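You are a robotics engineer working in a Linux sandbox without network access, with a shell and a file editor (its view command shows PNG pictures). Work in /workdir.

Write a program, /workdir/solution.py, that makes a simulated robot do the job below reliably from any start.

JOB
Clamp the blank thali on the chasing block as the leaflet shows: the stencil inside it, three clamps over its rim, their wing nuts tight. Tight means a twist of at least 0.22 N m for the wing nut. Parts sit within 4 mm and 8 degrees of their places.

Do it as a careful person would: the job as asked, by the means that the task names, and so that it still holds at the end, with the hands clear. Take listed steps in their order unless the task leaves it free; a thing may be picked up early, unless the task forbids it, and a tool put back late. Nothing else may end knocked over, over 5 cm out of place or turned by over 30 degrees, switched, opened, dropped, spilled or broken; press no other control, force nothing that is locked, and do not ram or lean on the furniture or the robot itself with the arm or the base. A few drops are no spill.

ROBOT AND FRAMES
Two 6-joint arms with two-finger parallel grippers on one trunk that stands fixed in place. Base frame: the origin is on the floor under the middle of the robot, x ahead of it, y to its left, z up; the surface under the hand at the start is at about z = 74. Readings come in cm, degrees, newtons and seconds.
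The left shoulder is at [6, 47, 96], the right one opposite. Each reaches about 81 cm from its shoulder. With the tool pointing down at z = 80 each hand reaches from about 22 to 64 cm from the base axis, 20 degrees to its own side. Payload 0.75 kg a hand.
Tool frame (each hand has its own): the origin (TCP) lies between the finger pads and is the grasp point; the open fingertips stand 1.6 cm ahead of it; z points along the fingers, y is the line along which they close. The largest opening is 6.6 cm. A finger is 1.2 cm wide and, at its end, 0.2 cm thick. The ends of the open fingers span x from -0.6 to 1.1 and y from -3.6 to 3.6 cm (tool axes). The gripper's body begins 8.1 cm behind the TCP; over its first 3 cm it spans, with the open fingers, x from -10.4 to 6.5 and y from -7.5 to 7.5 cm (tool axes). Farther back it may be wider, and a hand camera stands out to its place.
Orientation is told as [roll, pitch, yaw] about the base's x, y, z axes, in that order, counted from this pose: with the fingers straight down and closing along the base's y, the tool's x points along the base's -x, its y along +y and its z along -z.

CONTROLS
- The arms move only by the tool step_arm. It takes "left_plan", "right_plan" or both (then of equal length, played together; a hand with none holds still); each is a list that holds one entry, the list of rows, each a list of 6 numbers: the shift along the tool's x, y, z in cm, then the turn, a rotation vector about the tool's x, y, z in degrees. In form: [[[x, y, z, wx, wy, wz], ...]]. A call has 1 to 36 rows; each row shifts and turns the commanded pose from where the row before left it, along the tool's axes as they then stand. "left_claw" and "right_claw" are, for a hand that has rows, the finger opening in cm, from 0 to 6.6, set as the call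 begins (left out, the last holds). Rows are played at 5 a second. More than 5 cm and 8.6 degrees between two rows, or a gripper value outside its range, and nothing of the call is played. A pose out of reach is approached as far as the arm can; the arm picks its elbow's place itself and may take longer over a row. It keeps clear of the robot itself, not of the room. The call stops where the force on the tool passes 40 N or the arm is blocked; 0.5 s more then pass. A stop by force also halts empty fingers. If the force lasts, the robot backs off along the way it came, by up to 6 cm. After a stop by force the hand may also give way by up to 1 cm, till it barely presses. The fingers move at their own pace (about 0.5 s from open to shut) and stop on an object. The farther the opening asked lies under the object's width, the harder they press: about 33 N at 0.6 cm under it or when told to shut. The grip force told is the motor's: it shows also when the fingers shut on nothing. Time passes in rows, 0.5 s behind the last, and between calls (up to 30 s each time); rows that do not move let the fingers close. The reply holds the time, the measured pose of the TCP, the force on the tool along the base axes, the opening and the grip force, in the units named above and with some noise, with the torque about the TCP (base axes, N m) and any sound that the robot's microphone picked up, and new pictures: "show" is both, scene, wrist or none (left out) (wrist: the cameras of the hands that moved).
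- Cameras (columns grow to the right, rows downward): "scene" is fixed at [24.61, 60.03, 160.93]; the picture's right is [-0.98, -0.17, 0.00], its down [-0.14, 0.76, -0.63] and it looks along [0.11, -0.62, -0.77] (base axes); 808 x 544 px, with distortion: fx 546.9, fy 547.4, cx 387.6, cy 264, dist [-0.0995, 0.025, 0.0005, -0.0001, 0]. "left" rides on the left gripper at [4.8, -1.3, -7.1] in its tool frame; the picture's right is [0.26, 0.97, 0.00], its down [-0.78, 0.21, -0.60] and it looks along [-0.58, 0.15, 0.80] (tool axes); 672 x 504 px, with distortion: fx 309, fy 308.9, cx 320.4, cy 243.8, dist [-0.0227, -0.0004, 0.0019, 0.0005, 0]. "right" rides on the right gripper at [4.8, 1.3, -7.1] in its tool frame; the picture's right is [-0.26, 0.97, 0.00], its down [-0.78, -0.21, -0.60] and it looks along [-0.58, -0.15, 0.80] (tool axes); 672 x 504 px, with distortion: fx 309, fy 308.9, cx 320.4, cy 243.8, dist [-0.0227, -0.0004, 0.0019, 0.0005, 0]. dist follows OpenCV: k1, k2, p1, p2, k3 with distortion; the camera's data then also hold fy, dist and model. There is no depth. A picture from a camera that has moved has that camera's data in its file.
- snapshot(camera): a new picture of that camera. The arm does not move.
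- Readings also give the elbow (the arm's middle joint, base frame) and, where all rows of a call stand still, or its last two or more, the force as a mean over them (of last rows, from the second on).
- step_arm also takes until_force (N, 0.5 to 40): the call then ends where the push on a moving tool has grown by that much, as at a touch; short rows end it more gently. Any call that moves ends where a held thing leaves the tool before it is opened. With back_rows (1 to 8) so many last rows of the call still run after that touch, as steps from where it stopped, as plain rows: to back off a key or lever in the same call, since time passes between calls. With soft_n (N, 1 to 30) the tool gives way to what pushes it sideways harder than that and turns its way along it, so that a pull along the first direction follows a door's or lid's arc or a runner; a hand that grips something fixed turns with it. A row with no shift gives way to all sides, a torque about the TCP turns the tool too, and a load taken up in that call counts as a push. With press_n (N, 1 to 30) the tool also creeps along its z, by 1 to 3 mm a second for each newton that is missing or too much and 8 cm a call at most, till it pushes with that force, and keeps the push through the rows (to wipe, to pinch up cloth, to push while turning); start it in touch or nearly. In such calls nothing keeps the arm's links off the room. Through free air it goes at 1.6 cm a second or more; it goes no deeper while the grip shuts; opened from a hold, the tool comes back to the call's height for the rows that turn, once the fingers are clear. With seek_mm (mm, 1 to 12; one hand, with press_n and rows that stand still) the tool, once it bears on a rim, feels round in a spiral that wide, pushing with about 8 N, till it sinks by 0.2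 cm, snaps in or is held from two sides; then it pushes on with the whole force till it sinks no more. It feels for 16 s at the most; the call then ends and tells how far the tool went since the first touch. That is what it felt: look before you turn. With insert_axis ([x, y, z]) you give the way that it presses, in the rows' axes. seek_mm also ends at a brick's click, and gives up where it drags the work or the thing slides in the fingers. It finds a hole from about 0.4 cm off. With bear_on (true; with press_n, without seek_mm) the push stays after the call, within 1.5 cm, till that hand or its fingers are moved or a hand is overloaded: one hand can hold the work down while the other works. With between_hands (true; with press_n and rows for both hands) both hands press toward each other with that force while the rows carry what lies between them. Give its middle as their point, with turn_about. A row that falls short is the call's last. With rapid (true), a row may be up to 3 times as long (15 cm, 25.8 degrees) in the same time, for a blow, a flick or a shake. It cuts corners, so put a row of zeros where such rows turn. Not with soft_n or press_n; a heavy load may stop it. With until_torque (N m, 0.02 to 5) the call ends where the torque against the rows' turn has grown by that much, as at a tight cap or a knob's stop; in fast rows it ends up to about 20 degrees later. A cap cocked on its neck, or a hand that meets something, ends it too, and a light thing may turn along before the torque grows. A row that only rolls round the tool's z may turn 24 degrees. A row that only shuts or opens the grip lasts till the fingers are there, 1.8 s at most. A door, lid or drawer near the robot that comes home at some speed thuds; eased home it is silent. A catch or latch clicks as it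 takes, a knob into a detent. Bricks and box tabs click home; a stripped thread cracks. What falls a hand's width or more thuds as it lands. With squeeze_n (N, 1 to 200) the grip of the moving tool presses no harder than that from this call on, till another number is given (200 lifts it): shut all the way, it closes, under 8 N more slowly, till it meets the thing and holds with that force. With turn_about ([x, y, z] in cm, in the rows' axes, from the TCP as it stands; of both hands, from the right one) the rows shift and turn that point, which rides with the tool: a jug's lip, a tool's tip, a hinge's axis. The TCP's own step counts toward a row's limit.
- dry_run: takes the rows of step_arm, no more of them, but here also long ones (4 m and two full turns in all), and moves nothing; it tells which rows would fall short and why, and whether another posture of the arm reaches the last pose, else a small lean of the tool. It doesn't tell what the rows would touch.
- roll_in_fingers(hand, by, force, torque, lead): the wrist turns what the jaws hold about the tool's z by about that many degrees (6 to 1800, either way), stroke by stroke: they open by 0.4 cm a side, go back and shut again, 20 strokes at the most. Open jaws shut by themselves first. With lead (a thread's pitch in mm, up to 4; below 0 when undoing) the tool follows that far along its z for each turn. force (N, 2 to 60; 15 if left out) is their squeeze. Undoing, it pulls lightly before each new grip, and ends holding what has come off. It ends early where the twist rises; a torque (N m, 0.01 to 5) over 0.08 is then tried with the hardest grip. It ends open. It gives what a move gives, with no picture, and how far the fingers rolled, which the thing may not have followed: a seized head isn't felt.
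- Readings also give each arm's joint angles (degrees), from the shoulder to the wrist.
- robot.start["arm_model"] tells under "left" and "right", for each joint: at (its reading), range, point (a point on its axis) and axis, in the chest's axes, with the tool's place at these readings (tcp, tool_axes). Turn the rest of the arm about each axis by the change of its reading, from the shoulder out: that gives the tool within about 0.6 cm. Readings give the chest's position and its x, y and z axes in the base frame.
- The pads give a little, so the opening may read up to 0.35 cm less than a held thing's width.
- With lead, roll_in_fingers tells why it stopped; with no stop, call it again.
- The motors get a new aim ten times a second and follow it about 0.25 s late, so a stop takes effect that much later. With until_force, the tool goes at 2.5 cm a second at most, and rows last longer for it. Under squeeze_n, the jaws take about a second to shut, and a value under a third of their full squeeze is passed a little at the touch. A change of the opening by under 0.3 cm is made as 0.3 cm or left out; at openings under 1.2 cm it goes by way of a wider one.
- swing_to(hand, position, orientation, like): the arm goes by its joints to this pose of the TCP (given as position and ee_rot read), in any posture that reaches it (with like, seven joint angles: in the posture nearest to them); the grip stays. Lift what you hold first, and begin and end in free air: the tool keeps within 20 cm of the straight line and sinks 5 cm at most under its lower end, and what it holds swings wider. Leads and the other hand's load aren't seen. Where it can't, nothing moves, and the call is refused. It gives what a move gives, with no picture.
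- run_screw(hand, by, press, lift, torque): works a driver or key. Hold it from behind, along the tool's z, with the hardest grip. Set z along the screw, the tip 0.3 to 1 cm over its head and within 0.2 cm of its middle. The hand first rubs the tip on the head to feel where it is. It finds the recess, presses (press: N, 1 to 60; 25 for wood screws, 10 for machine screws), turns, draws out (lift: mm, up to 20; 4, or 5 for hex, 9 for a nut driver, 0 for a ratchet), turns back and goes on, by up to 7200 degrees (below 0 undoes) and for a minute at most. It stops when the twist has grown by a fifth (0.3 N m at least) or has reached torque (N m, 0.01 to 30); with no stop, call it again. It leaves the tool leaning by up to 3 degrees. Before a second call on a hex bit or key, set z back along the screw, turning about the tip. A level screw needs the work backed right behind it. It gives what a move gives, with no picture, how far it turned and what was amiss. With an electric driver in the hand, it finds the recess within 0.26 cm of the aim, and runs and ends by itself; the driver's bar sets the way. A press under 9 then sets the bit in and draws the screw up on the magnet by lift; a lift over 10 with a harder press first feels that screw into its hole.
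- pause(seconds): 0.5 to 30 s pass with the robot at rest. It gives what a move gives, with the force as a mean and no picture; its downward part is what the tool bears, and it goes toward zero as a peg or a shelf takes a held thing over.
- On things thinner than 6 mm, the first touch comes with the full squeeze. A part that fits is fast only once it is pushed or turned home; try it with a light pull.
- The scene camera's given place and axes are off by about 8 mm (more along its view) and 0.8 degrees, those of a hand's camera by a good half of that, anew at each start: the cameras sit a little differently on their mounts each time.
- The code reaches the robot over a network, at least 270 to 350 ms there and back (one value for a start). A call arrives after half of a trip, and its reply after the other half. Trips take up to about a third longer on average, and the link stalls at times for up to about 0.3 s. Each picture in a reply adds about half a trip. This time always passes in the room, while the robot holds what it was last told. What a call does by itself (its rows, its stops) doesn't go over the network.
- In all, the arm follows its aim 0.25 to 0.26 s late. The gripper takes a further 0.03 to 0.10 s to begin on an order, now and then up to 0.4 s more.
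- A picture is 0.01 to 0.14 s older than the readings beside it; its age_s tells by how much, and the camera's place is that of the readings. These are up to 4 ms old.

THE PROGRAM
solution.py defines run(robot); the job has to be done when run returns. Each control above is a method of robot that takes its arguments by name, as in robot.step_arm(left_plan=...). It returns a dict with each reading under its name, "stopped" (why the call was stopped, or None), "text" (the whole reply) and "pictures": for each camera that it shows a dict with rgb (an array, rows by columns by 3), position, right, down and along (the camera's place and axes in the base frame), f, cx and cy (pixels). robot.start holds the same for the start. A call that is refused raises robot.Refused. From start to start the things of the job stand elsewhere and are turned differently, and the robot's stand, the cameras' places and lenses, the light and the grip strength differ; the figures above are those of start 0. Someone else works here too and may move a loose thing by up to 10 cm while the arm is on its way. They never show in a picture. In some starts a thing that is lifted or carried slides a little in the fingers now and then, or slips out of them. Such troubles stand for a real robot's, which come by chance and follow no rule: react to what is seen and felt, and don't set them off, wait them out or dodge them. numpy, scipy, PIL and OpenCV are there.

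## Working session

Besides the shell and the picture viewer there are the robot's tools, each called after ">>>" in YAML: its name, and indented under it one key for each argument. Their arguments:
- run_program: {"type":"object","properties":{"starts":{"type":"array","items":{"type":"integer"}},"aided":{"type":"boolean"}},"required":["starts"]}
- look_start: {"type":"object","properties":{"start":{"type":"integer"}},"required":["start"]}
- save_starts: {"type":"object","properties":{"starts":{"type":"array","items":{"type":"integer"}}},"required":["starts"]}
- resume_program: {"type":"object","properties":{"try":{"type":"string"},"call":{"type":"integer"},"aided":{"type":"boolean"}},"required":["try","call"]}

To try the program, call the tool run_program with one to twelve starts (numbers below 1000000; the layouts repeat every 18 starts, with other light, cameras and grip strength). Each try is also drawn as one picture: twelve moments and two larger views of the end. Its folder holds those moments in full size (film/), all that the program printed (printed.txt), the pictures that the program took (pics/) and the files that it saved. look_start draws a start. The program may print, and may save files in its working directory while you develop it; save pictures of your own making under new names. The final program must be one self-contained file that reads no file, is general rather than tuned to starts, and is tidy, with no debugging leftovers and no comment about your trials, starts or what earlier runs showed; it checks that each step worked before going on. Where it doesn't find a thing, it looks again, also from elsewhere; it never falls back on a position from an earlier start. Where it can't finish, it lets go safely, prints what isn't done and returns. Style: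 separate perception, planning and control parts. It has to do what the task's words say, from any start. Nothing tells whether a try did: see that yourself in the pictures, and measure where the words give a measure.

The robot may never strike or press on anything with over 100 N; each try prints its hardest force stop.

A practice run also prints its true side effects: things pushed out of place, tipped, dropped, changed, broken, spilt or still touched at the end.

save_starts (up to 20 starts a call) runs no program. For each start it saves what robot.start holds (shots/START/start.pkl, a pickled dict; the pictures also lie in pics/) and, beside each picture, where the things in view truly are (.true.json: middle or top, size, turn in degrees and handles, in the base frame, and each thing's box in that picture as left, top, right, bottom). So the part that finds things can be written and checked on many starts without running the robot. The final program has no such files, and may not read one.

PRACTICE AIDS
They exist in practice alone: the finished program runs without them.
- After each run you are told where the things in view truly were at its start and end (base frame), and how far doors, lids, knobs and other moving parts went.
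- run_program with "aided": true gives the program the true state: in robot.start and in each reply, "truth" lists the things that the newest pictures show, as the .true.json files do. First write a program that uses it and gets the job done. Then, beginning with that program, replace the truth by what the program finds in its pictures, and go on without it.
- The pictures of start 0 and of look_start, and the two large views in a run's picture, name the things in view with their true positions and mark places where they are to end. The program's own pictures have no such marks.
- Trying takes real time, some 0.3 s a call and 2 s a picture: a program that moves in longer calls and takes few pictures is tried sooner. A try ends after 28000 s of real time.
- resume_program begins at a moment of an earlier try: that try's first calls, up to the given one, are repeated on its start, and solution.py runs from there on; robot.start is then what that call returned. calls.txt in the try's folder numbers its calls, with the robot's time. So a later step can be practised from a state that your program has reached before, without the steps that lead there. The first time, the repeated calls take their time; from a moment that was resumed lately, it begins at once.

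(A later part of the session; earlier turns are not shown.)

```bash
cd /workdir; wc -l src/*.py; cat src/i_job.py
```

```text
    22 src/a_head.py
   119 src/b_geometry.py
   385 src/c_models.py
   251 src/d_perception.py
   351 src/e_finding.py
   110 src/f_planning.py
   350 src/g_tasks.py
   192 src/h_control.py
   546 src/i_job.py
  2326 total
# ======================================================================================
# The job
# ======================================================================================

SURVEY = ((30, 38), (50, 38), (50, 20), (30, 20), (28, 2), (46, 2))
PARKING = {side: shift(29, np.sign(place[1]) * 41, 102) @ DOWN for side, place in SHOULDER.items()}
STEPS, PATIENCE = 70, 12
HOVER, TIGHT = .8, .6
WIGGLES = (0, 0, 4, -4, 8, -8, 0)


def note(*words):
    pass


class Eyes:
    """Moves the hands about in free air, and keeps the scene up to date with their cameras."""

    def __init__(self, rig):
        self.rig, self.arms, self.calibration = rig, list(rig.arms.values()), rig.calibration
        self.scene = Scene(rig.calibration)

    def travel(self, arm, goal, alone=True, **options):
        """Go to a pose by a free route; alone means that the other hand is parked first."""
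        other = self.arms[arm is self.arms[0]]
        if alone:
            self.park(other)
        balls = hand_balls(arm.side, OPEN)
        if arm.load:
            points = apply(arm.load.pose, arm.load.kind.shape.vertices[::2])
            balls = np.r_[balls, np.c_[points, np.full(len(points), .3)]]
        path = route(arm.side, arm.joints, inverse(arm.side, goal), self.scene.hazards() + [(HAND, other.tool)], balls)
        stop = self.rig.follow({arm: paced(arm.side, path, 2.2 if arm.load else 3.5)}, **options)
        if stop:
            raise Trouble(f'stopped on the way: {stop}')

    def park(self, arm):
        if norm(spot(arm.tool) - spot(PARKING[arm.side])) > 4:
            self.travel(arm, PARKING[arm.side], alone=False)

    def look(self, arm, target, distance, slant=0., earlier=()):
        eyes = [spot(view.pose) for view in earlier]
        goal = viewpoint(arm, self.scene.hazards(), np.array(target, float), distance, slant, eyes)
        self.travel(arm, goal, claws=None if arm.load else {arm: OPEN}, look=True)
        return self.rig.view(arm)

    def survey(self, arm):
        return (self.look(arm, (x, y * arm.outward, TABLE_HEIGHT + 1), 32) for x, y in SURVEY)

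    def nearest_arm(self, place):
        return min(self.arms, key=lambda arm: norm(place - SHOULDER[arm.side]) + .3 * norm(place - spot(arm.tool)))

    def calibrate(self):
        """Learn the cameras' mounts and the joints' errors, and find the block and the board."""
        shots = []
        for arm in self.arms:
            self.park(arm)
        for arm in self.arms[::-1]:
            pictures = [self.rig.robot.start['pictures'][arm.side]]
            for _ in self.survey(arm):
                pictures.append(arm.picture)
                shots.append((arm, arm.picture, arm.readings, arm.gap))
            self.calibration.mount[arm.side] = camera_mount(pictures, self.calibration.mount[arm.side])
            arm.cast = colour_cast([View(picture, None) for picture in pictures[1:]])
            if self.scene.home is None:
                self.scene.home = self.discover_block(arm)
            views, qualities = [], []
            for distance, slant in ((34, 10), (28, 30), (24, 30), (28, 40), (24, 30)):
                views.append(self.look(arm, spot(self.scene.block, (0, 0, 4)), distance, slant, views))
                shots.append((arm, arm.picture, arm.readings, arm.gap))
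                qualities.append(self.sight_block(arm, views[-1], search=len(views) < 3).quality)
            if np.median(qualities) < .5:
                self.scene.home = None
                raise Trouble(f'the {arm.side} camera does not make out the block')
        views = [arm.view_of(*shot) for arm, *shot in shots]
        self.scene.board, self.scene.home = find_board(views, self.scene.block).pose, self.scene.block
        return views

    def discover_block(self, arm):
        """Search the middle of the table for the block, from one place after another."""
        for x, y in ((46, -2), (36, -12), (56, -8), (46, 12)):
            place = (x, y, TABLE_HEIGHT + BOARD_HEIGHT)
            found = block_in(self.look(arm, place, 32), shift(*place), 22)
            if found.quality > .6:
                self.calibration.block_moved(found.pose, 10, 30)
                return found.pose
        raise Trouble('the block is not to be seen')

    def sight_block(self, arm, view, search=False):
        """The block's pose as this view shows it. The sighting also refines the calibration."""
        block, hiding = self.scene.block, arm.carried
        found = work_in(view, self.scene, block, hiding)
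        if search and found.quality < .72:
            pose = block_in(view, block, 12).pose
            pose = pose @ rot('z', -120 * round(yaw(inv(block) @ pose) / 120))
            found = best([found, work_in(view, self.scene, pose, hiding)])
        note('block', found.quality, found.count, untwist(inv(block) @ found.pose))
        if found.quality > .5 and found.count > 40:
            self.calibration.update(arm.side, arm.readings, inv(view.pose) @ found.pose, found.information)
        return found

    def find_block(self, arm):
        """Look at the block from one side after another, till it is made out."""
        views = []
        for _ in range(4):
            views.append(self.look(arm, spot(self.scene.block, (0, 0, 4)), 26, 25, views))
            if self.sight_block(arm, views[-1], search=True).quality > .6:
                return
        raise Trouble('the block is not where it was')

    def inspect(self, kind, place):
        """Look closely at a place, and enter a part of this kind that is there; tell whether it fills a seat."""
        arm, views = self.nearest_arm(place), []
        for slant in (0, 35, 35, 25, 45, 15):
            views.append(self.look(arm, place, 16 if kind.small else 24, slant, views))
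            if len(views) >= 3:
                found = (small_part_in if kind.small else disc_in)(views, kind, place, self.scene.solids())
                note('inspect', kind.name, place, found.quality, spot(found.pose), tilt(found.pose))
                if not .3 < found.quality < .58:
                    break
        pose = grounded(kind.shape, found.pose, self.scene.solids())
        return found.quality > .48 and self.scene.enter(kind, pose, self.scene.block)

    def take_stock(self, views):
        """Inspect the places where these views hint at parts that are still missing."""
        for kind in KINDS:
            for place in self.scene.candidates(views, kind)[:self.scene.missing(kind) + 3]:
                known = any(p.kind is kind and norm((p.middle - place)[:2]) < 2.6 for p in self.scene.loose)
                if self.scene.missing(kind) and not known:
                    self.inspect(kind, place)

    def restock(self, kind):
        """While a part of this kind is missing, survey the table with either hand, then look at the free seats."""
        views = []
        for arm in self.arms[::1 if kind in (THALIS, NUTS) else -1]:
            if self.scene.missing(kind):
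                views += self.survey(arm)
                self.take_stock(views)
        for stud in self.scene.free_studs(kind):
            if self.scene.missing(kind):
                self.inspect(kind, spot(self.scene.block @ kind.seats(stud)[0], kind.shape.middle))


class Job:
    """The leaflet's steps, each checked, with recovery from whatever goes wrong on the way."""

    def __init__(self, robot):
        self.rig = Rig(robot)
        self.eyes = Eyes(self.rig)
        self.arms, self.scene = self.eyes.arms, self.eyes.scene
        self.failures, self.rests, self.setbacks, self.last_trouble = [], 0, 0, None

    def work(self):
        """Take the steps in their order; after trouble, get clear and go on from the state that is found."""
        shaken = False
        for _ in range(STEPS):
            try:
                if shaken:
                    self.recover()
                shaken = False
                if not self.step():
                    return
            except SETBACKS as trouble:
                note('TROUBLE', repr(trouble))
                shaken, self.setbacks, self.last_trouble = True, self.setbacks + 1, trouble
                self.get_clear()
                if self.setbacks == PATIENCE:
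                    return

    def finish(self):
        """Set down whatever is still held, and take both hands away."""
        for arm in self.arms:
            with suppress(*SETBACKS):
                if arm.load:
                    self.put_down(arm, arm.load.origin)
        with suppress(*SETBACKS):
            if self.scene.astray:
                self.move_block(self.scene.home)
        self.get_clear()
        for arm in self.arms:
            with suppress(*SETBACKS):
                self.eyes.park(arm)

    def undone(self):
        scene = self.scene
        left = [f'{len(scene.free_studs(kind))} {kind.name} not in place' for kind in KINDS if scene.free_studs(kind)]
        left += ['1 wing nut not tight' for nut in scene.on_block(NUTS) if not nut.tight]
        return left + ['the block not back in its place'] * bool(scene.astray)

    def step(self):
        """Do the next thing that is due; tell whether there was one."""
        scene = self.scene
        slack = [nut for nut in scene.on_block(NUTS) if not nut.tight]
        due = [kind for kind in KINDS if scene.free_studs(kind)]
        if scene.board is None:
            self.eyes.take_stock(self.eyes.calibrate())
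        elif slack:
            self.tighten(slack[0])
        elif due:
            self.advance(due[0])
        else:
            return False
        return True

    def get_clear(self):
        """Lift the hands off the work; an empty one opens first."""
        for arm in self.arms:
            with suppress(*SETBACKS):
                if arm.load and arm.gap < .08:
                    arm.load = None
                if not arm.load:
                    self.rig.hold([arm], 3, claws={arm: arm.gap + 1.3})
                rise = np.clip(self.scene.block[2, 3] + 15 - spot(arm.tool)[2], 0, STANDOFF)
                if rise > 0:
                    self.rig.line(arm, withdrawn(arm.tool, rise))

    def recover(self):
        """Put back what a hand still holds, and see where the block is now."""
        for arm in self.arms:
            if arm.load:
                self.put_down(arm, arm.load.origin)
        if self.scene.board is not None:
            self.eyes.find_block(self.eyes.nearest_arm(spot(self.scene.block)))

    # ---- moving the block ----

    def move_block(self, stance):
        """Bring the block to a stance; tell whether it had to be moved."""
        for strokes in range(10):
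            left, leeway = untwist(inv(self.scene.block) @ stance), min(strokes, 5)
            if abs(left[5]) < 5 + leeway and norm(left[:2]) < 1 + .3 * leeway:
                return strokes > 0
            self.stroke(stance)
        raise Trouble('the block does not move')

    def stroke(self, stance):
        """Hold two studs and carry the block toward a stance, as far as the arms get in one go."""
        start = self.scene.block
        goal, holds = plan_stroke(self.arms, self.scene, stance, self.failures)
        self.failures += holds
        note('STROKE', untwist(inv(start) @ goal), untwist(inv(start) @ stance), [lean_of(h).round() for h in holds])
        for arm, hold in zip(self.arms, holds):
            self.eyes.travel(arm, withdrawn(start @ hold, STANDOFF), alone=arm is self.arms[0],
                             claws={arm: HANDLE_GAP}, look=True)
            self.eyes.sight_block(arm, self.rig.view(arm))
            self.descend(arm, self.scene.block @ hold, 2.)
            note('handle', spot(arm.tool) - spot(self.scene.block @ hold))
        self.rig.hold(self.arms, 6, claws=dict.fromkeys(self.arms, 0))
        note('gaps', [arm.gap for arm in self.arms])
        start = block = aimed = self.scene.block
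        holds = [inv(start) @ arm.tool for arm in self.arms]
        for _ in range(3 if min(arm.gap for arm in self.arms) > .4 else 0):
            way = untwist(inv(block) @ goal) * (1, 1, 0, 0, 0, 1)
            rows = max(abs(way[5]) / 3, norm(way[:2]) / .6)
            if rows < 1:
                break
            way *= 1 if block is start else min(1, 4 / rows)
            blocks = aimed @ twist(np.linspace(0, 1, int(rows) + 3)[1:, None] * way)
            paths = {arm: inverse(arm.side, blocks @ hold) for arm, hold in zip(self.arms, holds)}
            stop = self.rig.follow(paths, free=False)
            aimed, block = blocks[-1], held_block(start, holds, [arm.tool for arm in self.arms])
            note('turned', stop, untwist(inv(goal) @ block), *[self.rig.robot.last[a.side + '_ft_force'] for a in self.arms])
            if stop:
                break
        self.rig.relax(self.arms)
        self.rig.hold(self.arms, 3, claws=dict.fromkeys(self.arms, HANDLE_GAP))
        self.rig.follow({arm: straight(arm.side, arm.tool, withdrawn(arm.tool, STANDOFF), 5) for arm in self.arms})
        self.rig.calibration.block_moved(block, 1, 5)
        self.eyes.find_block(self.arms[1])
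        if abs(yaw(inv(goal) @ self.scene.block)) < 8:
            del self.failures[-2:]
        for part in self.scene.loose:
            if norm((part.middle - spot(start))[:2]) < BLOCK_RADIUS:
                part.pose = self.scene.block @ inv(start) @ part.pose
        note('stroke', untwist(inv(goal) @ self.scene.block), untwist(inv(self.scene.home) @ self.scene.block))

    def descend(self, arm, tool, free):
        """Come down on a pose from above, correcting the way while still so far off."""
        self.rig.line(arm, withdrawn(tool, free), 1.2)
        self.rig.settle(arm, withdrawn(tool, free), .15, .3, 3)
        self.rig.line(arm, tool, .6, free=False)
        self.rig.nudge(arm, tool)

    # ---- moving a part ----

    def advance(self, kind):
        """One try at getting a further part of this kind onto its seat."""
        self.eyes.restock(kind)
        plan = plan_transfer(self.arms, kind, self.scene, self.failures, 2 * self.rests)
        if plan.arm is None:
            self.scene.loose = [part for part in self.scene.loose if part.kind is not kind]
            raise Trouble(f'no {kind.name} within reach')
        note('PLAN', kind.name, plan.arm.side, plan.cost, 'seated', plan.seated, 'move', untwist(inv(self.scene.block) @ plan.stance)[[0, 1, 5]], 'at', plan.part.middle, tilt(plan.part.pose), 'width', plan.grasp.widths, 'shown', plan.grasp.shown, 'leans', lean_of(plan.part.pose @ inv(plan.grasp.grips)), lean_of(plan.target @ inv(plan.grasp.grips)))
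        if self.move_block(plan.stance):
            return
        self.pick(plan.arm, plan.part, plan.grasp)
        if plan.seated:
            self.mount(plan.arm, plan.stud)
        else:
            self.lay_down(plan.arm)
            self.failures.pop()

    def pick(self, arm, part, grasp):
        """Check from above that the part still lies there, grip it, lift it and check the grip."""
        kind, tool = part.kind, part.pose @ inv(grasp.grips)
        self.failures.append(inv(grasp.grips))
        self.eyes.travel(arm, withdrawn(tool, STANDOFF), claws={arm: grasp.openings}, look=True)
        self.scene.loose.remove(part)
        seen = lying_part_in(self.rig.view(arm), part, self.scene.solids())
        change = spot(seen.pose @ inv(part.pose) @ tool) - spot(tool)
        note('pre', seen.quality, seen.count, change)
        if seen.quality < .4 or norm(change) > 1.2:
            raise Trouble(f'the {kind.name} is no longer there')
        tool = shift(*change) @ tool
        self.descend(arm, shift(z=-.2) @ tool, 1.7)
        miss = spot(inv(arm.tool) @ tool)
        note('down', spot(arm.tool) - spot(tool))
        self.rig.hold([arm], 4, claws={arm: 0})
        note('gap', arm.gap, grasp.widths)
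        load = Load(kind, shift(miss[0], 0, miss[2]) @ grasp.grips, grasp.widths, grasp.openings, grasp.shown, arm.tool)
        if not load.fills(arm.gap):
            self.rig.hold([arm], 3, claws={arm: grasp.openings})
            raise Trouble(f'the fingers miss the {kind.name}')
        arm.load = load
        self.rig.line(arm, shift(z=STANDOFF + 1) @ arm.tool, 1.2, look=True)
        self.check_grip(arm)

    def check_grip(self, arm):
        """Feel that the part is still there and, if it shows, measure how it lies in the fingers."""
        load = arm.load
        if not load.fills(arm.gap):
            raise Trouble(f'the {load.kind.name} has slipped')
        if load.shown > .3:
            seen = held_part_in(self.rig.view(arm), load.kind, arm.tool, load.pose)
            note('grip', seen.quality, seen.count, arm.gap, untwist(inv(arm.tool @ PADS) @ seen.pose @ inv(load.pose) @ PADS))
            if seen.quality < .4:
                raise Trouble(f'the {load.kind.name} is not well in the fingers')
            load.pose = inv(arm.tool) @ seen.pose

    def carry(self, arm, pose):
        self.eyes.travel(arm, pose @ inv(arm.load.pose), look=True)

    def aim(self, arm, seat):
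        """From one picture: the tool's pose that puts the part on its seat, and how far off the part is now."""
        load = arm.load
        self.check_grip(arm)
        self.eyes.sight_block(arm, self.rig.view(arm))
        block = work_in(self.rig.view(arm), self.scene, self.scene.block, arm.carried,
                        ((.15, .15, .08), (.2, .2, 1)), self.scene.block @ seat)
        if block.quality < .33 and block.count > 40:
            raise Trouble('the block is not where it was')
        held, seat = arm.tool @ load.pose, (block.pose if block.quality > .45 else self.scene.block) @ seat
        if load.kind in (THALIS, NUTS):
            seat = seat @ rot('z', yaw(inv(seat) @ held))
        note('aim', block.quality, block.count, spot(inv(self.scene.block) @ block.pose), untwist(inv(seat) @ held))
        return seat @ inv(load.pose), untwist(inv(seat) @ held)

    def mount(self, arm, stud):
        """Bring the load over its seat, line it up by sight, lower it, let go and check it."""
        load, kind = arm.load, arm.load.kind
        plan = plan_mount(arm, Part(kind, arm.tool @ load.pose), Grasps.of(load), self.scene,
                          [stud], self.scene.block[None], np.zeros(1))
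        note('mount', plan.cost, plan.stud)
        if plan.cost > 9 + 2 * self.rests:
            return self.lay_down(arm)
        self.carry(arm, self.scene.block @ shift(z=kind.entry) @ plan.target)
        goal, off = self.aim(arm, plan.target)
        for attempt in range(6):
            self.rig.line(arm, shift(z=kind.contact + HOVER + .4) @ goal, .8)
            for _ in range(3):
                self.rig.settle(arm, shift(z=kind.contact + HOVER) @ goal, .12, .25, 4)
                goal, off = self.aim(arm, plan.target)
                if norm(off[:2]) < .2 and norm(off[3:]) < 2.5:
                    break
            if self.lower(arm, goal) < (kind.drop if attempt > 1 else .4) or not kind.small:
                break
            goal, off = self.aim(arm, plan.target)
        else:
            raise Trouble(f'the {kind.name} does not go onto its seat')
        turn = yaw(inv(self.scene.block @ plan.target) @ arm.tool @ load.pose) if kind is NUTS else 0
        self.release(arm)
        self.check_seat(arm, kind, plan.target @ rot('z', turn))

    def lower(self, arm, goal):
        """Go down in short steps, making up for the arm's drift; where a small part does not follow,
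        wiggle it and feel sideways. Tell how high it stays."""
        load, small = arm.load, arm.load.kind.small
        seat = spot(goal @ load.pose)
        height, stalls, bias = spot(arm.tool @ load.pose)[2] - seat[2], 0, np.zeros(3)
        while height > .15 and stalls < (len(WIGGLES) if small else 3) and load.fills(arm.gap):
            aside = spot(rot('z', 137 * stalls), (.08 * max(stalls - 2, 0) ** .5, 0, 0))
            step = (.3 if height > load.kind.contact else .45) + .1 * min(stalls, 4)
            place = aside + bias + max(height - step, -.1) * UP
            self.rig.line(arm, shift(*place) @ turn_about(seat, UP, small * WIGGLES[stalls]) @ goal, .3, free=False)
            miss = spot(arm.tool @ load.pose) - seat
            note('lower', stalls, miss, bias[:2], arm.gap)
            if miss[2] > load.kind.contact - .2 or not small:
                bias = np.clip(bias + .7 * (aside - miss) * (1, 1, 0), -.35, .35)
            height, stalls = min(height, miss[2]), 0 if miss[2] < height - .1 else stalls + 1
        return height

    def release(self, arm):
        self.rig.hold([arm], 3, claws={arm: arm.load.opening})
        arm.load = None
        self.rig.line(arm, withdrawn(arm.tool, STANDOFF + 1), 1.2)

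    def lay_down(self, arm):
        """Lay the load on the felt, in a pose from which it is easier to seat."""
        load = arm.load
        plan = plan_rest(arm, self.arms, Part(load.kind, arm.tool @ load.pose), Grasps.of(load), self.scene)
        self.rests += 1
        note('REST', plan.cost)
        if plan.grasp is None:
            return self.put_down(arm, load.origin)
        pose = self.scene.block @ plan.target
        self.carry(arm, shift(z=STANDOFF) @ pose)
        self.check_grip(arm)
        self.put_down(arm, pose @ inv(load.pose))

    def put_down(self, arm, tool):
        """Set the load down with the tool at about this pose, and see how it has come to lie."""
        kind = arm.load.kind
        if norm(spot(arm.tool) - spot(tool)) > STANDOFF + 2:
            self.eyes.travel(arm, shift(z=STANDOFF) @ tool)
        self.rig.line(arm, tool, .8, free=False)
        place = spot(arm.tool @ arm.load.pose, kind.shape.middle)
        self.release(arm)
        self.eyes.inspect(kind, place)

    def check_seat(self, arm, kind, seat):
        """Look at a part that was let go on its seat; it counts as mounted only if it sits right."""
        views, others = [], self.scene.work()
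        for slant in (25, 40):
            place = spot(self.scene.block @ seat, kind.shape.middle)
            views.append(self.eyes.look(arm, place, 17 if kind.small else 25, slant, views))
        block = self.scene.block
        block = fit(views, together(others), block, (10, 6, 4, 3), (.4, .5), [(kind.shape, block @ seat)]).pose
        block = fit(views, BLOCK, block, (4, 3, 2), (.2, .5), others[1:] + [(kind.shape, block @ seat)]).pose
        turns = span(80, 20) if kind is NUTS else (-8, 0, 8)
        seen = best(fit(views, kind.shape, block @ seat @ rot('z', turn), (10, 6, 4, 3, 2), (.4, 8), others)
                    for turn in turns)
        note('SEAT', kind.name, seen.quality, untwist(inv(block @ seat) @ seen.pose))
        if seen.quality < .45:
            self.eyes.find_block(arm)
            seated = self.eyes.inspect(kind, place)
        else:
            seated = self.scene.enter(kind, seen.pose, block)
        if not seated:
            raise Trouble(f'the {kind.name} does not sit on its seat')
        self.failures, self.rests, self.setbacks = [], 0, 0

    # ---- tightening ----

    def tighten(self, nut):
        """Straddle the wings with the fingers and turn the nut by half turns; when it gets stiff, wring it."""
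        arm, stance, attitude = plan_fork(self.arms, self.scene, nut)
        note('FORK', arm.side, untwist(inv(self.scene.block) @ stance)[[0, 1, 5]], lean_of(attitude))
        if self.move_block(stance):
            return
        self.eyes.travel(arm, shift(z=STANDOFF) @ self.fork_pose(arm, nut, attitude), claws={arm: FORK_GAP}, look=True)
        self.eyes.sight_block(arm, self.rig.view(arm))
        stiff = False
        for k in range(40):
            tool = self.fork_pose(arm, nut, attitude)
            self.rig.settle(arm, rolled_to(arm, shift(z=FORK_LIFT) @ tool, arm.joints[5]), .5, .4, 3)
            self.wind_to(arm, tool, look=True)
            off = self.sight_nut(arm, nut)
            if off is None:
                self.scene.mounted.remove(nut)
                self.eyes.find_block(arm)
                return self.check_seat(arm, NUTS, nut.pose)
            tool = self.fork_pose(arm, nut, attitude)
            if abs(inverse(arm.side, tool)[5] - arm.joints[5]) > 5:
                self.wind_to(arm, tool)
            self.rig.settle(arm, shift(z=FORK_LIFT - .4) @ tool, .3, .7, 3)
            self.rig.line(arm, tool, .7, free=False)
            astride = spot(arm.tool)[2] < spot(tool)[2] + .7
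            note('astride' if astride else 'blocked', spot(arm.tool) - spot(tool))
            if astride and k and nut.down and (stiff or abs(off) > 45):
                nut.tight, stiff = self.wring(arm, nut, tool), False
            elif astride:
                self.rig.nudge(arm, tool)
                stiff = self.spin(arm, nut)
            if nut.tight:
                self.rig.line(arm, shift(z=STANDOFF) @ arm.tool)
                return
        raise Trouble('the nut does not get tight')

    def fork_pose(self, arm, nut, attitude):
        """The tool's pose for the start of a stroke: square to the wings, with the wrist wound back."""
        pose = self.scene.block @ nut.pose
        tool = square_to(fork_tools(pose, attitude), pose[:3, 0])
        return rolled_to(arm, tool, wrap(inverse(arm.side, tool)[5] + 60, 180) - 60)

    def wind_to(self, arm, tool, **options):
        self.rig.roll(arm, inverse(arm.side, tool)[5] - arm.joints[5], 22, **options)

    def sight_nut(self, arm, nut):
        """Renew a mounted nut's pose; tell how far it is turned from the last one, or None if it does not show."""
        block = self.scene.block
        seen = nut_in(self.rig.view(arm), block @ nut.pose, self.scene.work(nut))
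        pose, off = inv(block) @ seen.pose, wrap(yaw(inv(block @ nut.pose) @ seen.pose), 180)
        note('nut', seen.quality, off, spot(inv(STUDS[nut.stud]) @ pose), tilt(pose))
        if seen.quality < .4 or tilt(pose) > 12 or norm((spot(pose) - spot(STUDS[nut.stud]))[:2]) > .8:
            return None
        nut.pose = shift(*spot(pose)) @ rot('z', yaw(pose))
        return off

    def spin(self, arm, nut):
        """Push the wings round with the open fingers; tell whether the nut resisted."""
        start = arm.joints[5]
        stop = self.rig.roll(arm, FORK_END - start, 7 if nut.down else 12, until_torque=.25)
        note('fork', spot(arm.tool) - spot(self.scene.block @ nut.pose), start, arm.joints[5], arm.twisting, str(stop)[:20])
        nut.pose = nut.pose @ rot('z', min(start + FORK_PLAY - arm.joints[5], 0))
        self.rig.roll(arm, max(start - arm.joints[5], -35), 15)
        return bool(stop)

    def wring(self, arm, nut, tool):
        """Pinch the nut's body, next to the wings, and twist it about the stud; tell whether it got tight."""
        self.rig.line(arm, shift(z=-.55) @ tool @ rot('z', 20), free=False)
        self.rig.hold([arm], 3, claws={arm: 0})
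        self.rig.relax([arm])
        axis, start, turned = shift(*spot(self.scene.block @ nut.pose)), forward(arm.side, arm.aim + arm.offsets), 0
        while 1.4 < arm.gap < 2.4 and arm.twisting < TIGHT and turned < 80:
            turned += 4 if arm.twisting < .25 else 2
            tool = axis @ rot('z', -turned) @ inv(axis) @ start
            aims = inverse(arm.side, np.array([tool, tool])) - arm.offsets
            if np.isinf(strain(arm, tool)) or self.rig.command({arm: aims}):
                break
            note('wring', turned, arm.joints[5], arm.gap, arm.twisting)
        tight = arm.twisting >= TIGHT and arm.gap > 1.4
        self.rig.relax([arm])
        self.rig.hold([arm], 2, claws={arm: FORK_GAP})
        return tight


def run(robot):
    """Do the job, leave the hands clear, and say how it went."""
    job = Job(robot)
    job.work()
    job.finish()
    undone = job.undone()
    if undone:
        print(f'Not done: {"; ".join(undone)}. Last trouble: {job.last_trouble}.')
    else:
        print('The thali is clamped, with the stencil inside and all three wing nuts tight.')
```

```bash
cd /workdir; cat src/e_finding.py
```

```text
# ======================================================================================
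# Perception: finding the things on the table
# ======================================================================================

def colour_cast(views):
    """How far a camera's picture of the felt is from the felt's known tone."""
    tones = np.concatenate([v.tones[::3, ::3].reshape(-1, 3) + v.cast for v in views])
    return np.median(tones[FELT.likeness(tones) > .3], 0) - (*FELT.hue, 4.5)


class TableMap:
    """The table from above: how well each spot has shown a colour, over several views."""
    CELL = .25

    def __init__(self, views, height, others):
        self.x, self.y = np.meshgrid(np.arange(15, 80, self.CELL), np.arange(-66, 60, self.CELL), indexing='ij')
        self.height = height
        points = np.stack([self.x, self.y, np.full(self.x.shape, height)], -1)
        self.samples = []
        for view in views:
            seen = apply(inv(view.pose), points)
            row, column, shown = view.cells(view.pixels(seen))
            for shape, pose in others:
                shown &= view.silhouette(shape, pose, 2)[row, column] == 0
            steep = (view.pose[2, 3] - height) / norm(seen, axis=-1)
            self.samples.append((view.tones[row, column], shown * (seen[..., 2] > 1) * steep ** 4))

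    def likeness(self, colour):
        weight = sum(w for _, w in self.samples)
        return sum(colour.likeness(tones) * w for tones, w in self.samples) / (weight + .05)

    def peaks(self, colour, radius, count, surround=1.):
        """Best places and scores for a blob of this colour and size."""
        likeness = self.likeness(colour)
        x, y = np.meshgrid(*[span(2 * radius, self.CELL)] * 2)
        inner, outer = np.hypot(x, y) < radius, np.abs(np.hypot(x, y) - 1.75 * radius) < .25 * radius
        score = cv2.filter2D(likeness, -1, inner / inner.sum() - surround * outer / outer.sum())
        found = []
        for _ in range(count):
            i = np.unravel_index(score.argmax(), score.shape)
            found.append((np.array([self.x[i], self.y[i], self.height]), score[i]))
            score[np.hypot(self.x - self.x[i], self.y - self.y[i]) < 1.9 * radius] = -1
        return found


def find_board(views, block):
    """The board's pose: the felt's outline first, then its edges in all views."""
    others = [(BLOCK, block)]
    table = TableMap(views, block[2, 3], others)
    felt = cv2.morphologyEx((table.likeness(FELT) > .5).astype(np.uint8), cv2.MORPH_OPEN, np.ones((4, 4))) > 0
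    felt &= np.hypot(table.x - block[0, 3], table.y - block[1, 3]) < 52
    (x, y), (a, b), angle = cv2.minAreaRect(np.c_[table.x[felt], table.y[felt]].astype(np.float32))
    guess = shift(x, y, block[2, 3]) @ rot('z', wrap(angle + 90 * (a > b), 180))
    return best(fit(views, BOARD, guess, reaches, ((2, 2, .02), (.02, .02, 3)), others)
                for reaches in ((16, 10, 6, 4, 3), (6, 4, 3)))


class Templates:
    """A small part's look from every side, for finding its pose without a guess."""
    SCALE, DISTANCE, HALF = 8, 16., 50

    def __init__(self, shape):
        k = np.arange(190) + .5
        sides = spot(rot('z', 137.508 * k) @ rot('y', arccos(1 - 2 * k / len(k))), UP)
        backdrop = np.c_[np.stack(grid(span(3.6, .2), span(3.6, .2)), -1), np.full(37 * 37, self.DISTANCE)]
        rolls = rot('z', np.arange(0, 360, 12))
        records = []
        for M in shift(z=self.DISTANCE) @ swing(sides, -UP) @ shift(*-shape.middle):
            inside = backdrop[shape.hides(spot(inv(M)), apply(inv(M), 2 * backdrop))]
            poses = rolls @ shift(*-inside[:, :2].mean(0)) @ M
            points, tangents = shape.edges(spot(inv(M)))
            some = np.linspace(0, len(points) - 1, 64).astype(int)
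            at, ahead = (self.flat(apply(poses, p[some])) for p in (points, points + .05 * tangents))
            body = inside[np.linspace(0, len(inside) - 1, 32).astype(int)] - (*inside[:, :2].mean(0), 0)
            records.append((poses, self.index(at) + edge_direction(ahead - at) * (2 * self.HALF + 1) ** 2,
                            self.index(self.flat(apply(rolls, body))), np.full(len(rolls), .04 * len(inside))))
        self.poses, self.edges, self.bodies, self.areas = map(np.concatenate, zip(*records))

    def flat(self, points):
        return points[..., :2] / points[..., 2:] * self.DISTANCE * self.SCALE

    def index(self, at):
        at = at.round().astype(np.int32) + self.HALF
        return at[..., 1] * (2 * self.HALF + 1) + at[..., 0]

    def guesses(self, view, place, colour, doubt):
        """Poses and scores for a part whose blob has its middle within so many cm of the place."""
        axes = view.pose @ swing(UP, spot(inv(view.pose), place))
        distance = norm(place - spot(view.pose))
        x, y = np.meshgrid(*[np.arange(-self.HALF, self.HALF + 1) / self.SCALE] * 2)
        at = view.project(apply(axes, np.stack([x, y, np.full(x.shape, distance)], -1)))
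        shown = view.cells(at)[2]
        patch, tones = (cv2.remap(image, at.astype(np.float32), None, cv2.INTER_LINEAR, borderMode=cv2.BORDER_REPLICATE)
                        for image in (view.image, view.tones))
        edges, blob = (edge_maps(patch, 2) * shown).ravel(), colour.likeness(tones) * shown
        area = blob[np.hypot(x, y) < 3.2].sum() / self.SCALE ** 2
        steps = np.stack(grid(*[span(doubt * self.SCALE, 2)] * 2), -1)
        scores = []
        for offset in self.index(steps) - self.index(np.zeros(2)):
            shared = blob.ravel()[self.bodies + offset].mean(1) * self.areas
            scores.append(edges[self.edges + offset].mean(1) + .5 * shared / (self.areas + area - shared))
        moves = steps[np.argmax(scores, 0)] / self.SCALE
        return axes @ shift(*moves.T, distance - self.DISTANCE) @ self.poses, np.max(scores, 0)


templates_of = cache(Templates)


def blob_middle(views, place, colour):
    """The point that the views' blobs of this colour, near the place, agree on."""
    A, b = .03 * np.eye(3), .03 * place
    for view in views:
        likeness = colour.likeness(view.tones) * (view.hidden == 0)
        scale = view.focal[0] / norm(place - spot(view.pose))
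        likeness = cv2.morphologyEx(likeness, cv2.MORPH_OPEN, np.ones((int(.4 * scale) + 1,) * 2))
        rows, columns = np.nonzero(likeness > .3)
        at = view.project(place[None])[0]
        for _ in range(5):
            w = likeness[rows, columns] * (np.hypot(columns - at[0], rows - at[1]) < 3.2 * scale)
            at = (np.array([columns @ w, rows @ w]) + at) / (w.sum() + 1)
        ray = unit(view.pose[:3, :3] @ np.r_[(at - view.centre) / view.focal, 1])
        across = np.eye(3) - np.outer(ray, ray)
        A, b = A + across, b + across @ spot(view.pose)
    return np.linalg.solve(A, b)


def coverage(views, shape, pose, colour):
    """The share of the shape's outline that shows its colour."""
    inside = [colour.likeness(v.tones[(v.silhouette(shape, pose) > 0) & (v.hidden == 0)]) for v in views]
    return sum(x.sum() for x in inside) / (sum(len(x) for x in inside) + 20)


def gap_under(shape, pose, others):
    return min(other.distance(apply(inv(place) @ pose, shape.points)).min() for other, place in others)


def grounded(shape, pose, others):
    """The pose raised or lowered a little, so that the part touches what it lies on."""
    return shift(z=-np.clip(gap_under(shape, pose, others), -.3, .3)) @ pose


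def plausibility(views, kind, pose, others):
    """Near one if a part in this pose shows its colour and rests on something."""
    gap = gap_under(kind.shape, pose, others)
    return min(1., .4 + coverage(views, kind.shape, pose, kind.colour)) / (1 + 4 * max(abs(gap) - .25, 0) ** 2)


def small_part_in(views, kind, place, others):
    """A clamp's or nut's pose, from two or more close views of the place."""
    def ranked(guesses, reaches, slack, hiding):
        fits = [fit(views, kind.shape, guess, reaches, slack, hiding) for guess in guesses]
        for f in fits:
            f.quality *= plausibility(views, kind, f.pose, others)
        order = np.array([f.quality for f in fits])
        return distinct(np.array([f.pose for f in fits]), order, 4, kind.shape, .3), best(fits)

    def around(middle, doubt):
        guesses = [distinct(*templates_of(kind.shape).guesses(view, middle, kind.colour, doubt), 12, kind.shape, .6)
                   for view in views[-3:]]
        rough, _ = ranked(np.concatenate(guesses), (10, 6, 4), (.8, 15), ())
        variants = [pose @ T for pose in rough[:3] for T in (np.eye(4), *kind.lookalikes)]
        rough, _ = ranked(variants, (10, 6, 4), (.8, 15), near)
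        return ranked(rough, (6, 4, 3, 2, 2), (.5, 10), near)[1]

    near = [(shape, pose) for shape, pose in others if shape.distance(spot(inv(pose), place)[None], 9.)[0] < 8]
    found = around(blob_middle(views, place, kind.colour), .75)
    return found if found.quality > .58 else best([found, around(place, 1.5)])


def disc_in(views, kind, place, others):
    """The pose of the thali or the stencil, which lies flat near the place or leans on something."""
    outline = BARE_STENCIL if kind is STENCILS else THALI

    def detailed(guess):
        pose = fit(views, outline, guess, (12, 8, 5, 3, 2), (1, 5), others).pose
        return best(fit(views, kind.shape, pose @ rot('z', turn), (8, 5, 3, 2, 2), (.3, 4), others)
                    for turn in (range(0, LEAF_PITCH, 6) if kind is STENCILS else [0]))

    poses = shift(*place) @ shift(*grid(span(3, .3), span(3, .3), span(1.2, 1.2) - 1))
    found = best(map(detailed, np.concatenate([search(view, outline, poses, 2, .6) for view in views[-2:]])))
    if found.quality < .62:
        heading, slope, rise = grid(range(0, 360, 45), (0, 14, 28), (0, 2.5))
        leaning = shift(*spot(found.pose)) @ shift(z=rise) @ rot('z', heading) @ rot('y', slope)
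        fits = [fit(views, outline, guess, (30, 22, 16, 10, 6, 4), (3, 15))
                for guess in leaning[(slope > 0) | (heading == 0)]]
        poses, scores = np.array([f.pose for f in fits]), np.array([f.quality for f in fits])
        found = best([found, *map(detailed, distinct(poses, scores, 2, outline, .5))])
    found.quality *= min(1., .4 + coverage(views, kind.shape, found.pose, kind.colour))
    return found


def lying_part_in(view, part, others):
    """The pose of a part that lies about where it was seen before."""
    poses = shift(*grid(span(1, .1), span(1, .1))) @ part.pose
    shape, slack = part.kind.shape, ((.3, .3, .08), (1, 1, 2))
    return best(fit([view], shape, guess, (5, 3, 2, 2), slack, others, shift(*part.middle))
                for guess in [part.pose, *search(view, shape, poses, 4, .25, 2)])


def held_part_in(view, kind, tool, grip):
    """The pose of a part in the fingers, where it may have slid or swung from the known grip."""
    def fitted(guess):
        return fit([view], kind.shape, guess, (6, 4, 3, 2, 2), ((.3, .15, .3), (4, 6, 4)), about=tool @ PADS)

    kept = fitted(tool @ grip)
    if kept.quality > .68:
        return kept
    x, z, pitch, lean = grid(span(.8, .2), span(.8, .2), span(40 if kind.small else 16, 4), span(12, 4))
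    grips = PADS @ shift(x, 0, z) @ rot('y', pitch) @ rot('x', lean) @ inv(PADS) @ grip
    spins = rot('z', np.array([0] if kind is THALIS else span(12, 6)))
    moved = best(fitted(guess) for spin in spins
                 for guess in search(view, kind.shape, tool @ grips @ spin, 3 if spin[0, 1] else 8, .25))
    return moved if moved.quality > kept.quality + .03 else kept


def nut_in(view, guess, others):
    """The pose of a nut on its stud, which may have turned any way from the guess."""
    def fitted(turn):
        return fit([view], NUT, guess @ rot('z', turn), (12, 8, 5, 3, 2), ((.2, .2, .3), (3, 3, 20)), others)

    found = fitted(0)
    return found if found.quality > .66 else best(map(fitted, span(75, 15)))


def work_in(view, scene, guess, hiding=(), slack=(.6, 2), about=None):
    """The block's pose near the guess. All that it carries helps to find it; the clamps, which may have
    turned a little on their studs, also help to measure it."""
    rough, work = ((.6, .6, .25), (.3, .3, 2)) if scene.mounted else slack, together(scene.work())
    guess = best(fit([view], work, guess, reaches, rough, hiding, about)
                 for reaches in ((14, 10, 7, 4, 3, 2), (5, 3, 2))).pose
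    others = [(part.kind.shape, guess @ part.pose) for part in scene.mounted if part.kind is not CLAMPS] + list(hiding)
    firm = [(BLOCK, guess)]
    for pose in [guess @ clamp.pose for clamp in scene.on_block(CLAMPS)]:
        seen = fit([view], CLAMP, pose, (9, 6, 4, 3), ((.15, .15, .1), (.2, .2, 4)), others).pose
        firm.append((CLAMP, pose @ rot('z', yaw(inv(pose) @ seen))))
    return fit([view], together(firm), guess, (6, 4, 3, 2, 2), slack, others, about)


def held_block(start, holds, tools):
    """Where the block has got to, told by the two hands that hold it."""
    tip = (FINGER_MIDDLE, 0, FINGER_TIP - .5)
    was, now = spot(start @ np.array(holds), tip), spot(np.array(tools), tip)
    turn = bearing(now[1] - now[0]) - bearing(was[1] - was[0])
    return shift(*now.mean(0)[:2]) @ rot('z', turn) @ shift(*-was.mean(0)[:2]) @ start


@dataclass(eq=False)
class Part:
    """A part that lies loose, or sits on the block (a small one: on this stud)."""
    kind: Kind
    pose: np.ndarray
    stud: int = None
    tight: bool = False

    @property
    def middle(self):
        return spot(self.pose, self.kind.shape.middle)

    @property
    def down(self):
        """Whether a mounted nut has come close to its clamp."""
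        return self.pose[2, 3] < CLAMP_TOP + .3


@dataclass(eq=False)
class Load:
    """A part in the fingers: its pose in the tool's frame, its width there, the opening that frees it,
    the share of it that the camera sees, and the tool's pose when it was taken."""
    kind: Kind
    pose: np.ndarray
    width: float
    opening: float
    shown: float
    origin: np.ndarray

    def fills(self, gap):
        return gap > .08 and abs(gap + .1 - self.width) < .45


class Scene:
    """What is known of the table. Loose parts have poses in the base frame, mounted ones in the block's."""

    def __init__(self, calibration):
        self.calibration, self.board, self.home = calibration, None, None
        self.loose, self.mounted = [], []

    @property
    def block(self):
        return self.calibration.block()

    @property
    def astray(self):
        """Whether the block stands too far from its own place to be left there."""
        if self.board is None:
            return False
        off = inv(self.home) @ self.block
        return abs(yaw(off)) > 23 or norm(off[:2, 3]) > 3.8

    def on_block(self, kind):
        return [part for part in self.mounted if part.kind is kind]

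    def free_studs(self, kind):
        taken = [part.stud for part in self.on_block(kind)]
        return [stud for stud in (range(3) if kind.small else [None]) if stud not in taken]

    def missing(self, kind):
        return kind.count - sum(part.kind is kind for part in self.loose + self.mounted)

    def enter(self, kind, pose, block):
        """Count a part as mounted if it sits right on a free seat of the block, or else as loose,
        unless it is one of the mounted ones. Tell whether a seat has been filled."""
        middle = spot(pose, kind.shape.middle)
        if any(norm(spot(block, part.middle) - middle) < 1.8 for part in self.on_block(kind)):
            return False
        self.loose = [p for p in self.loose if p.kind is not kind or norm(p.middle - middle) > 1.5]
        pose = inv(block) @ pose
        for stud in self.free_studs(kind):
            if (seated := kind.seated(stud, pose)) is not None:
                self.mounted.append(Part(kind, seated, stud))
                return True
        self.loose.append(Part(kind, self.block @ pose))
        return False

    def work(self, but=None):
        """The block and what it carries, as (shape, pose) things."""
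        return [(BLOCK, self.block)] + [(p.kind.shape, self.block @ p.pose) for p in self.mounted if p is not but]

    def table(self, but=None):
        return [(TABLE, self.board), (BOARD, self.board)] + [(p.kind.shape, p.pose) for p in self.loose if p is not but]

    def solids(self, but=None):
        return self.work(but) + self.table(but)

    def bounds(self):
        return [(ROOM, np.eye(4)), (UNSEEN, np.eye(4)) if self.board is None else (LEAFLET_ZONE, self.board)]

    def hazards(self):
        """What to stay clear of on the way, wherever the loose parts may have got to."""
        return self.bounds() + ([] if self.board is None else [(CLUTTER, self.board), *self.solids()])

    def candidates(self, views, kind):
        """Likely places of further parts of a kind, on the table or on the block; the best first."""
        known = [(p.kind.shape, p.pose) for p in self.loose]
        beside = TableMap(views, self.board[2, 3] + (.6 if kind.small else .8), known + self.work())
        upon = TableMap(views, self.block[2, 3] + 5.8, known + self.work()[1 + len(self.mounted[:2]):])
        blob = kind.colour, kind.radius, 10, 1 if kind.small else .3
        places = beside.peaks(*blob)
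        places += [(place, .8 * score) for place, score in upon.peaks(*blob)
                   if norm((place - spot(self.block))[:2]) < BLOCK_RADIUS]
        return [place for place, score in sorted(places, key=lambda p: -p[1])
                if score > .12 and place[0] > 17.5 and -21.5 < spot(inv(self.board), place)[0] < 19 and place[1] < 54]
```

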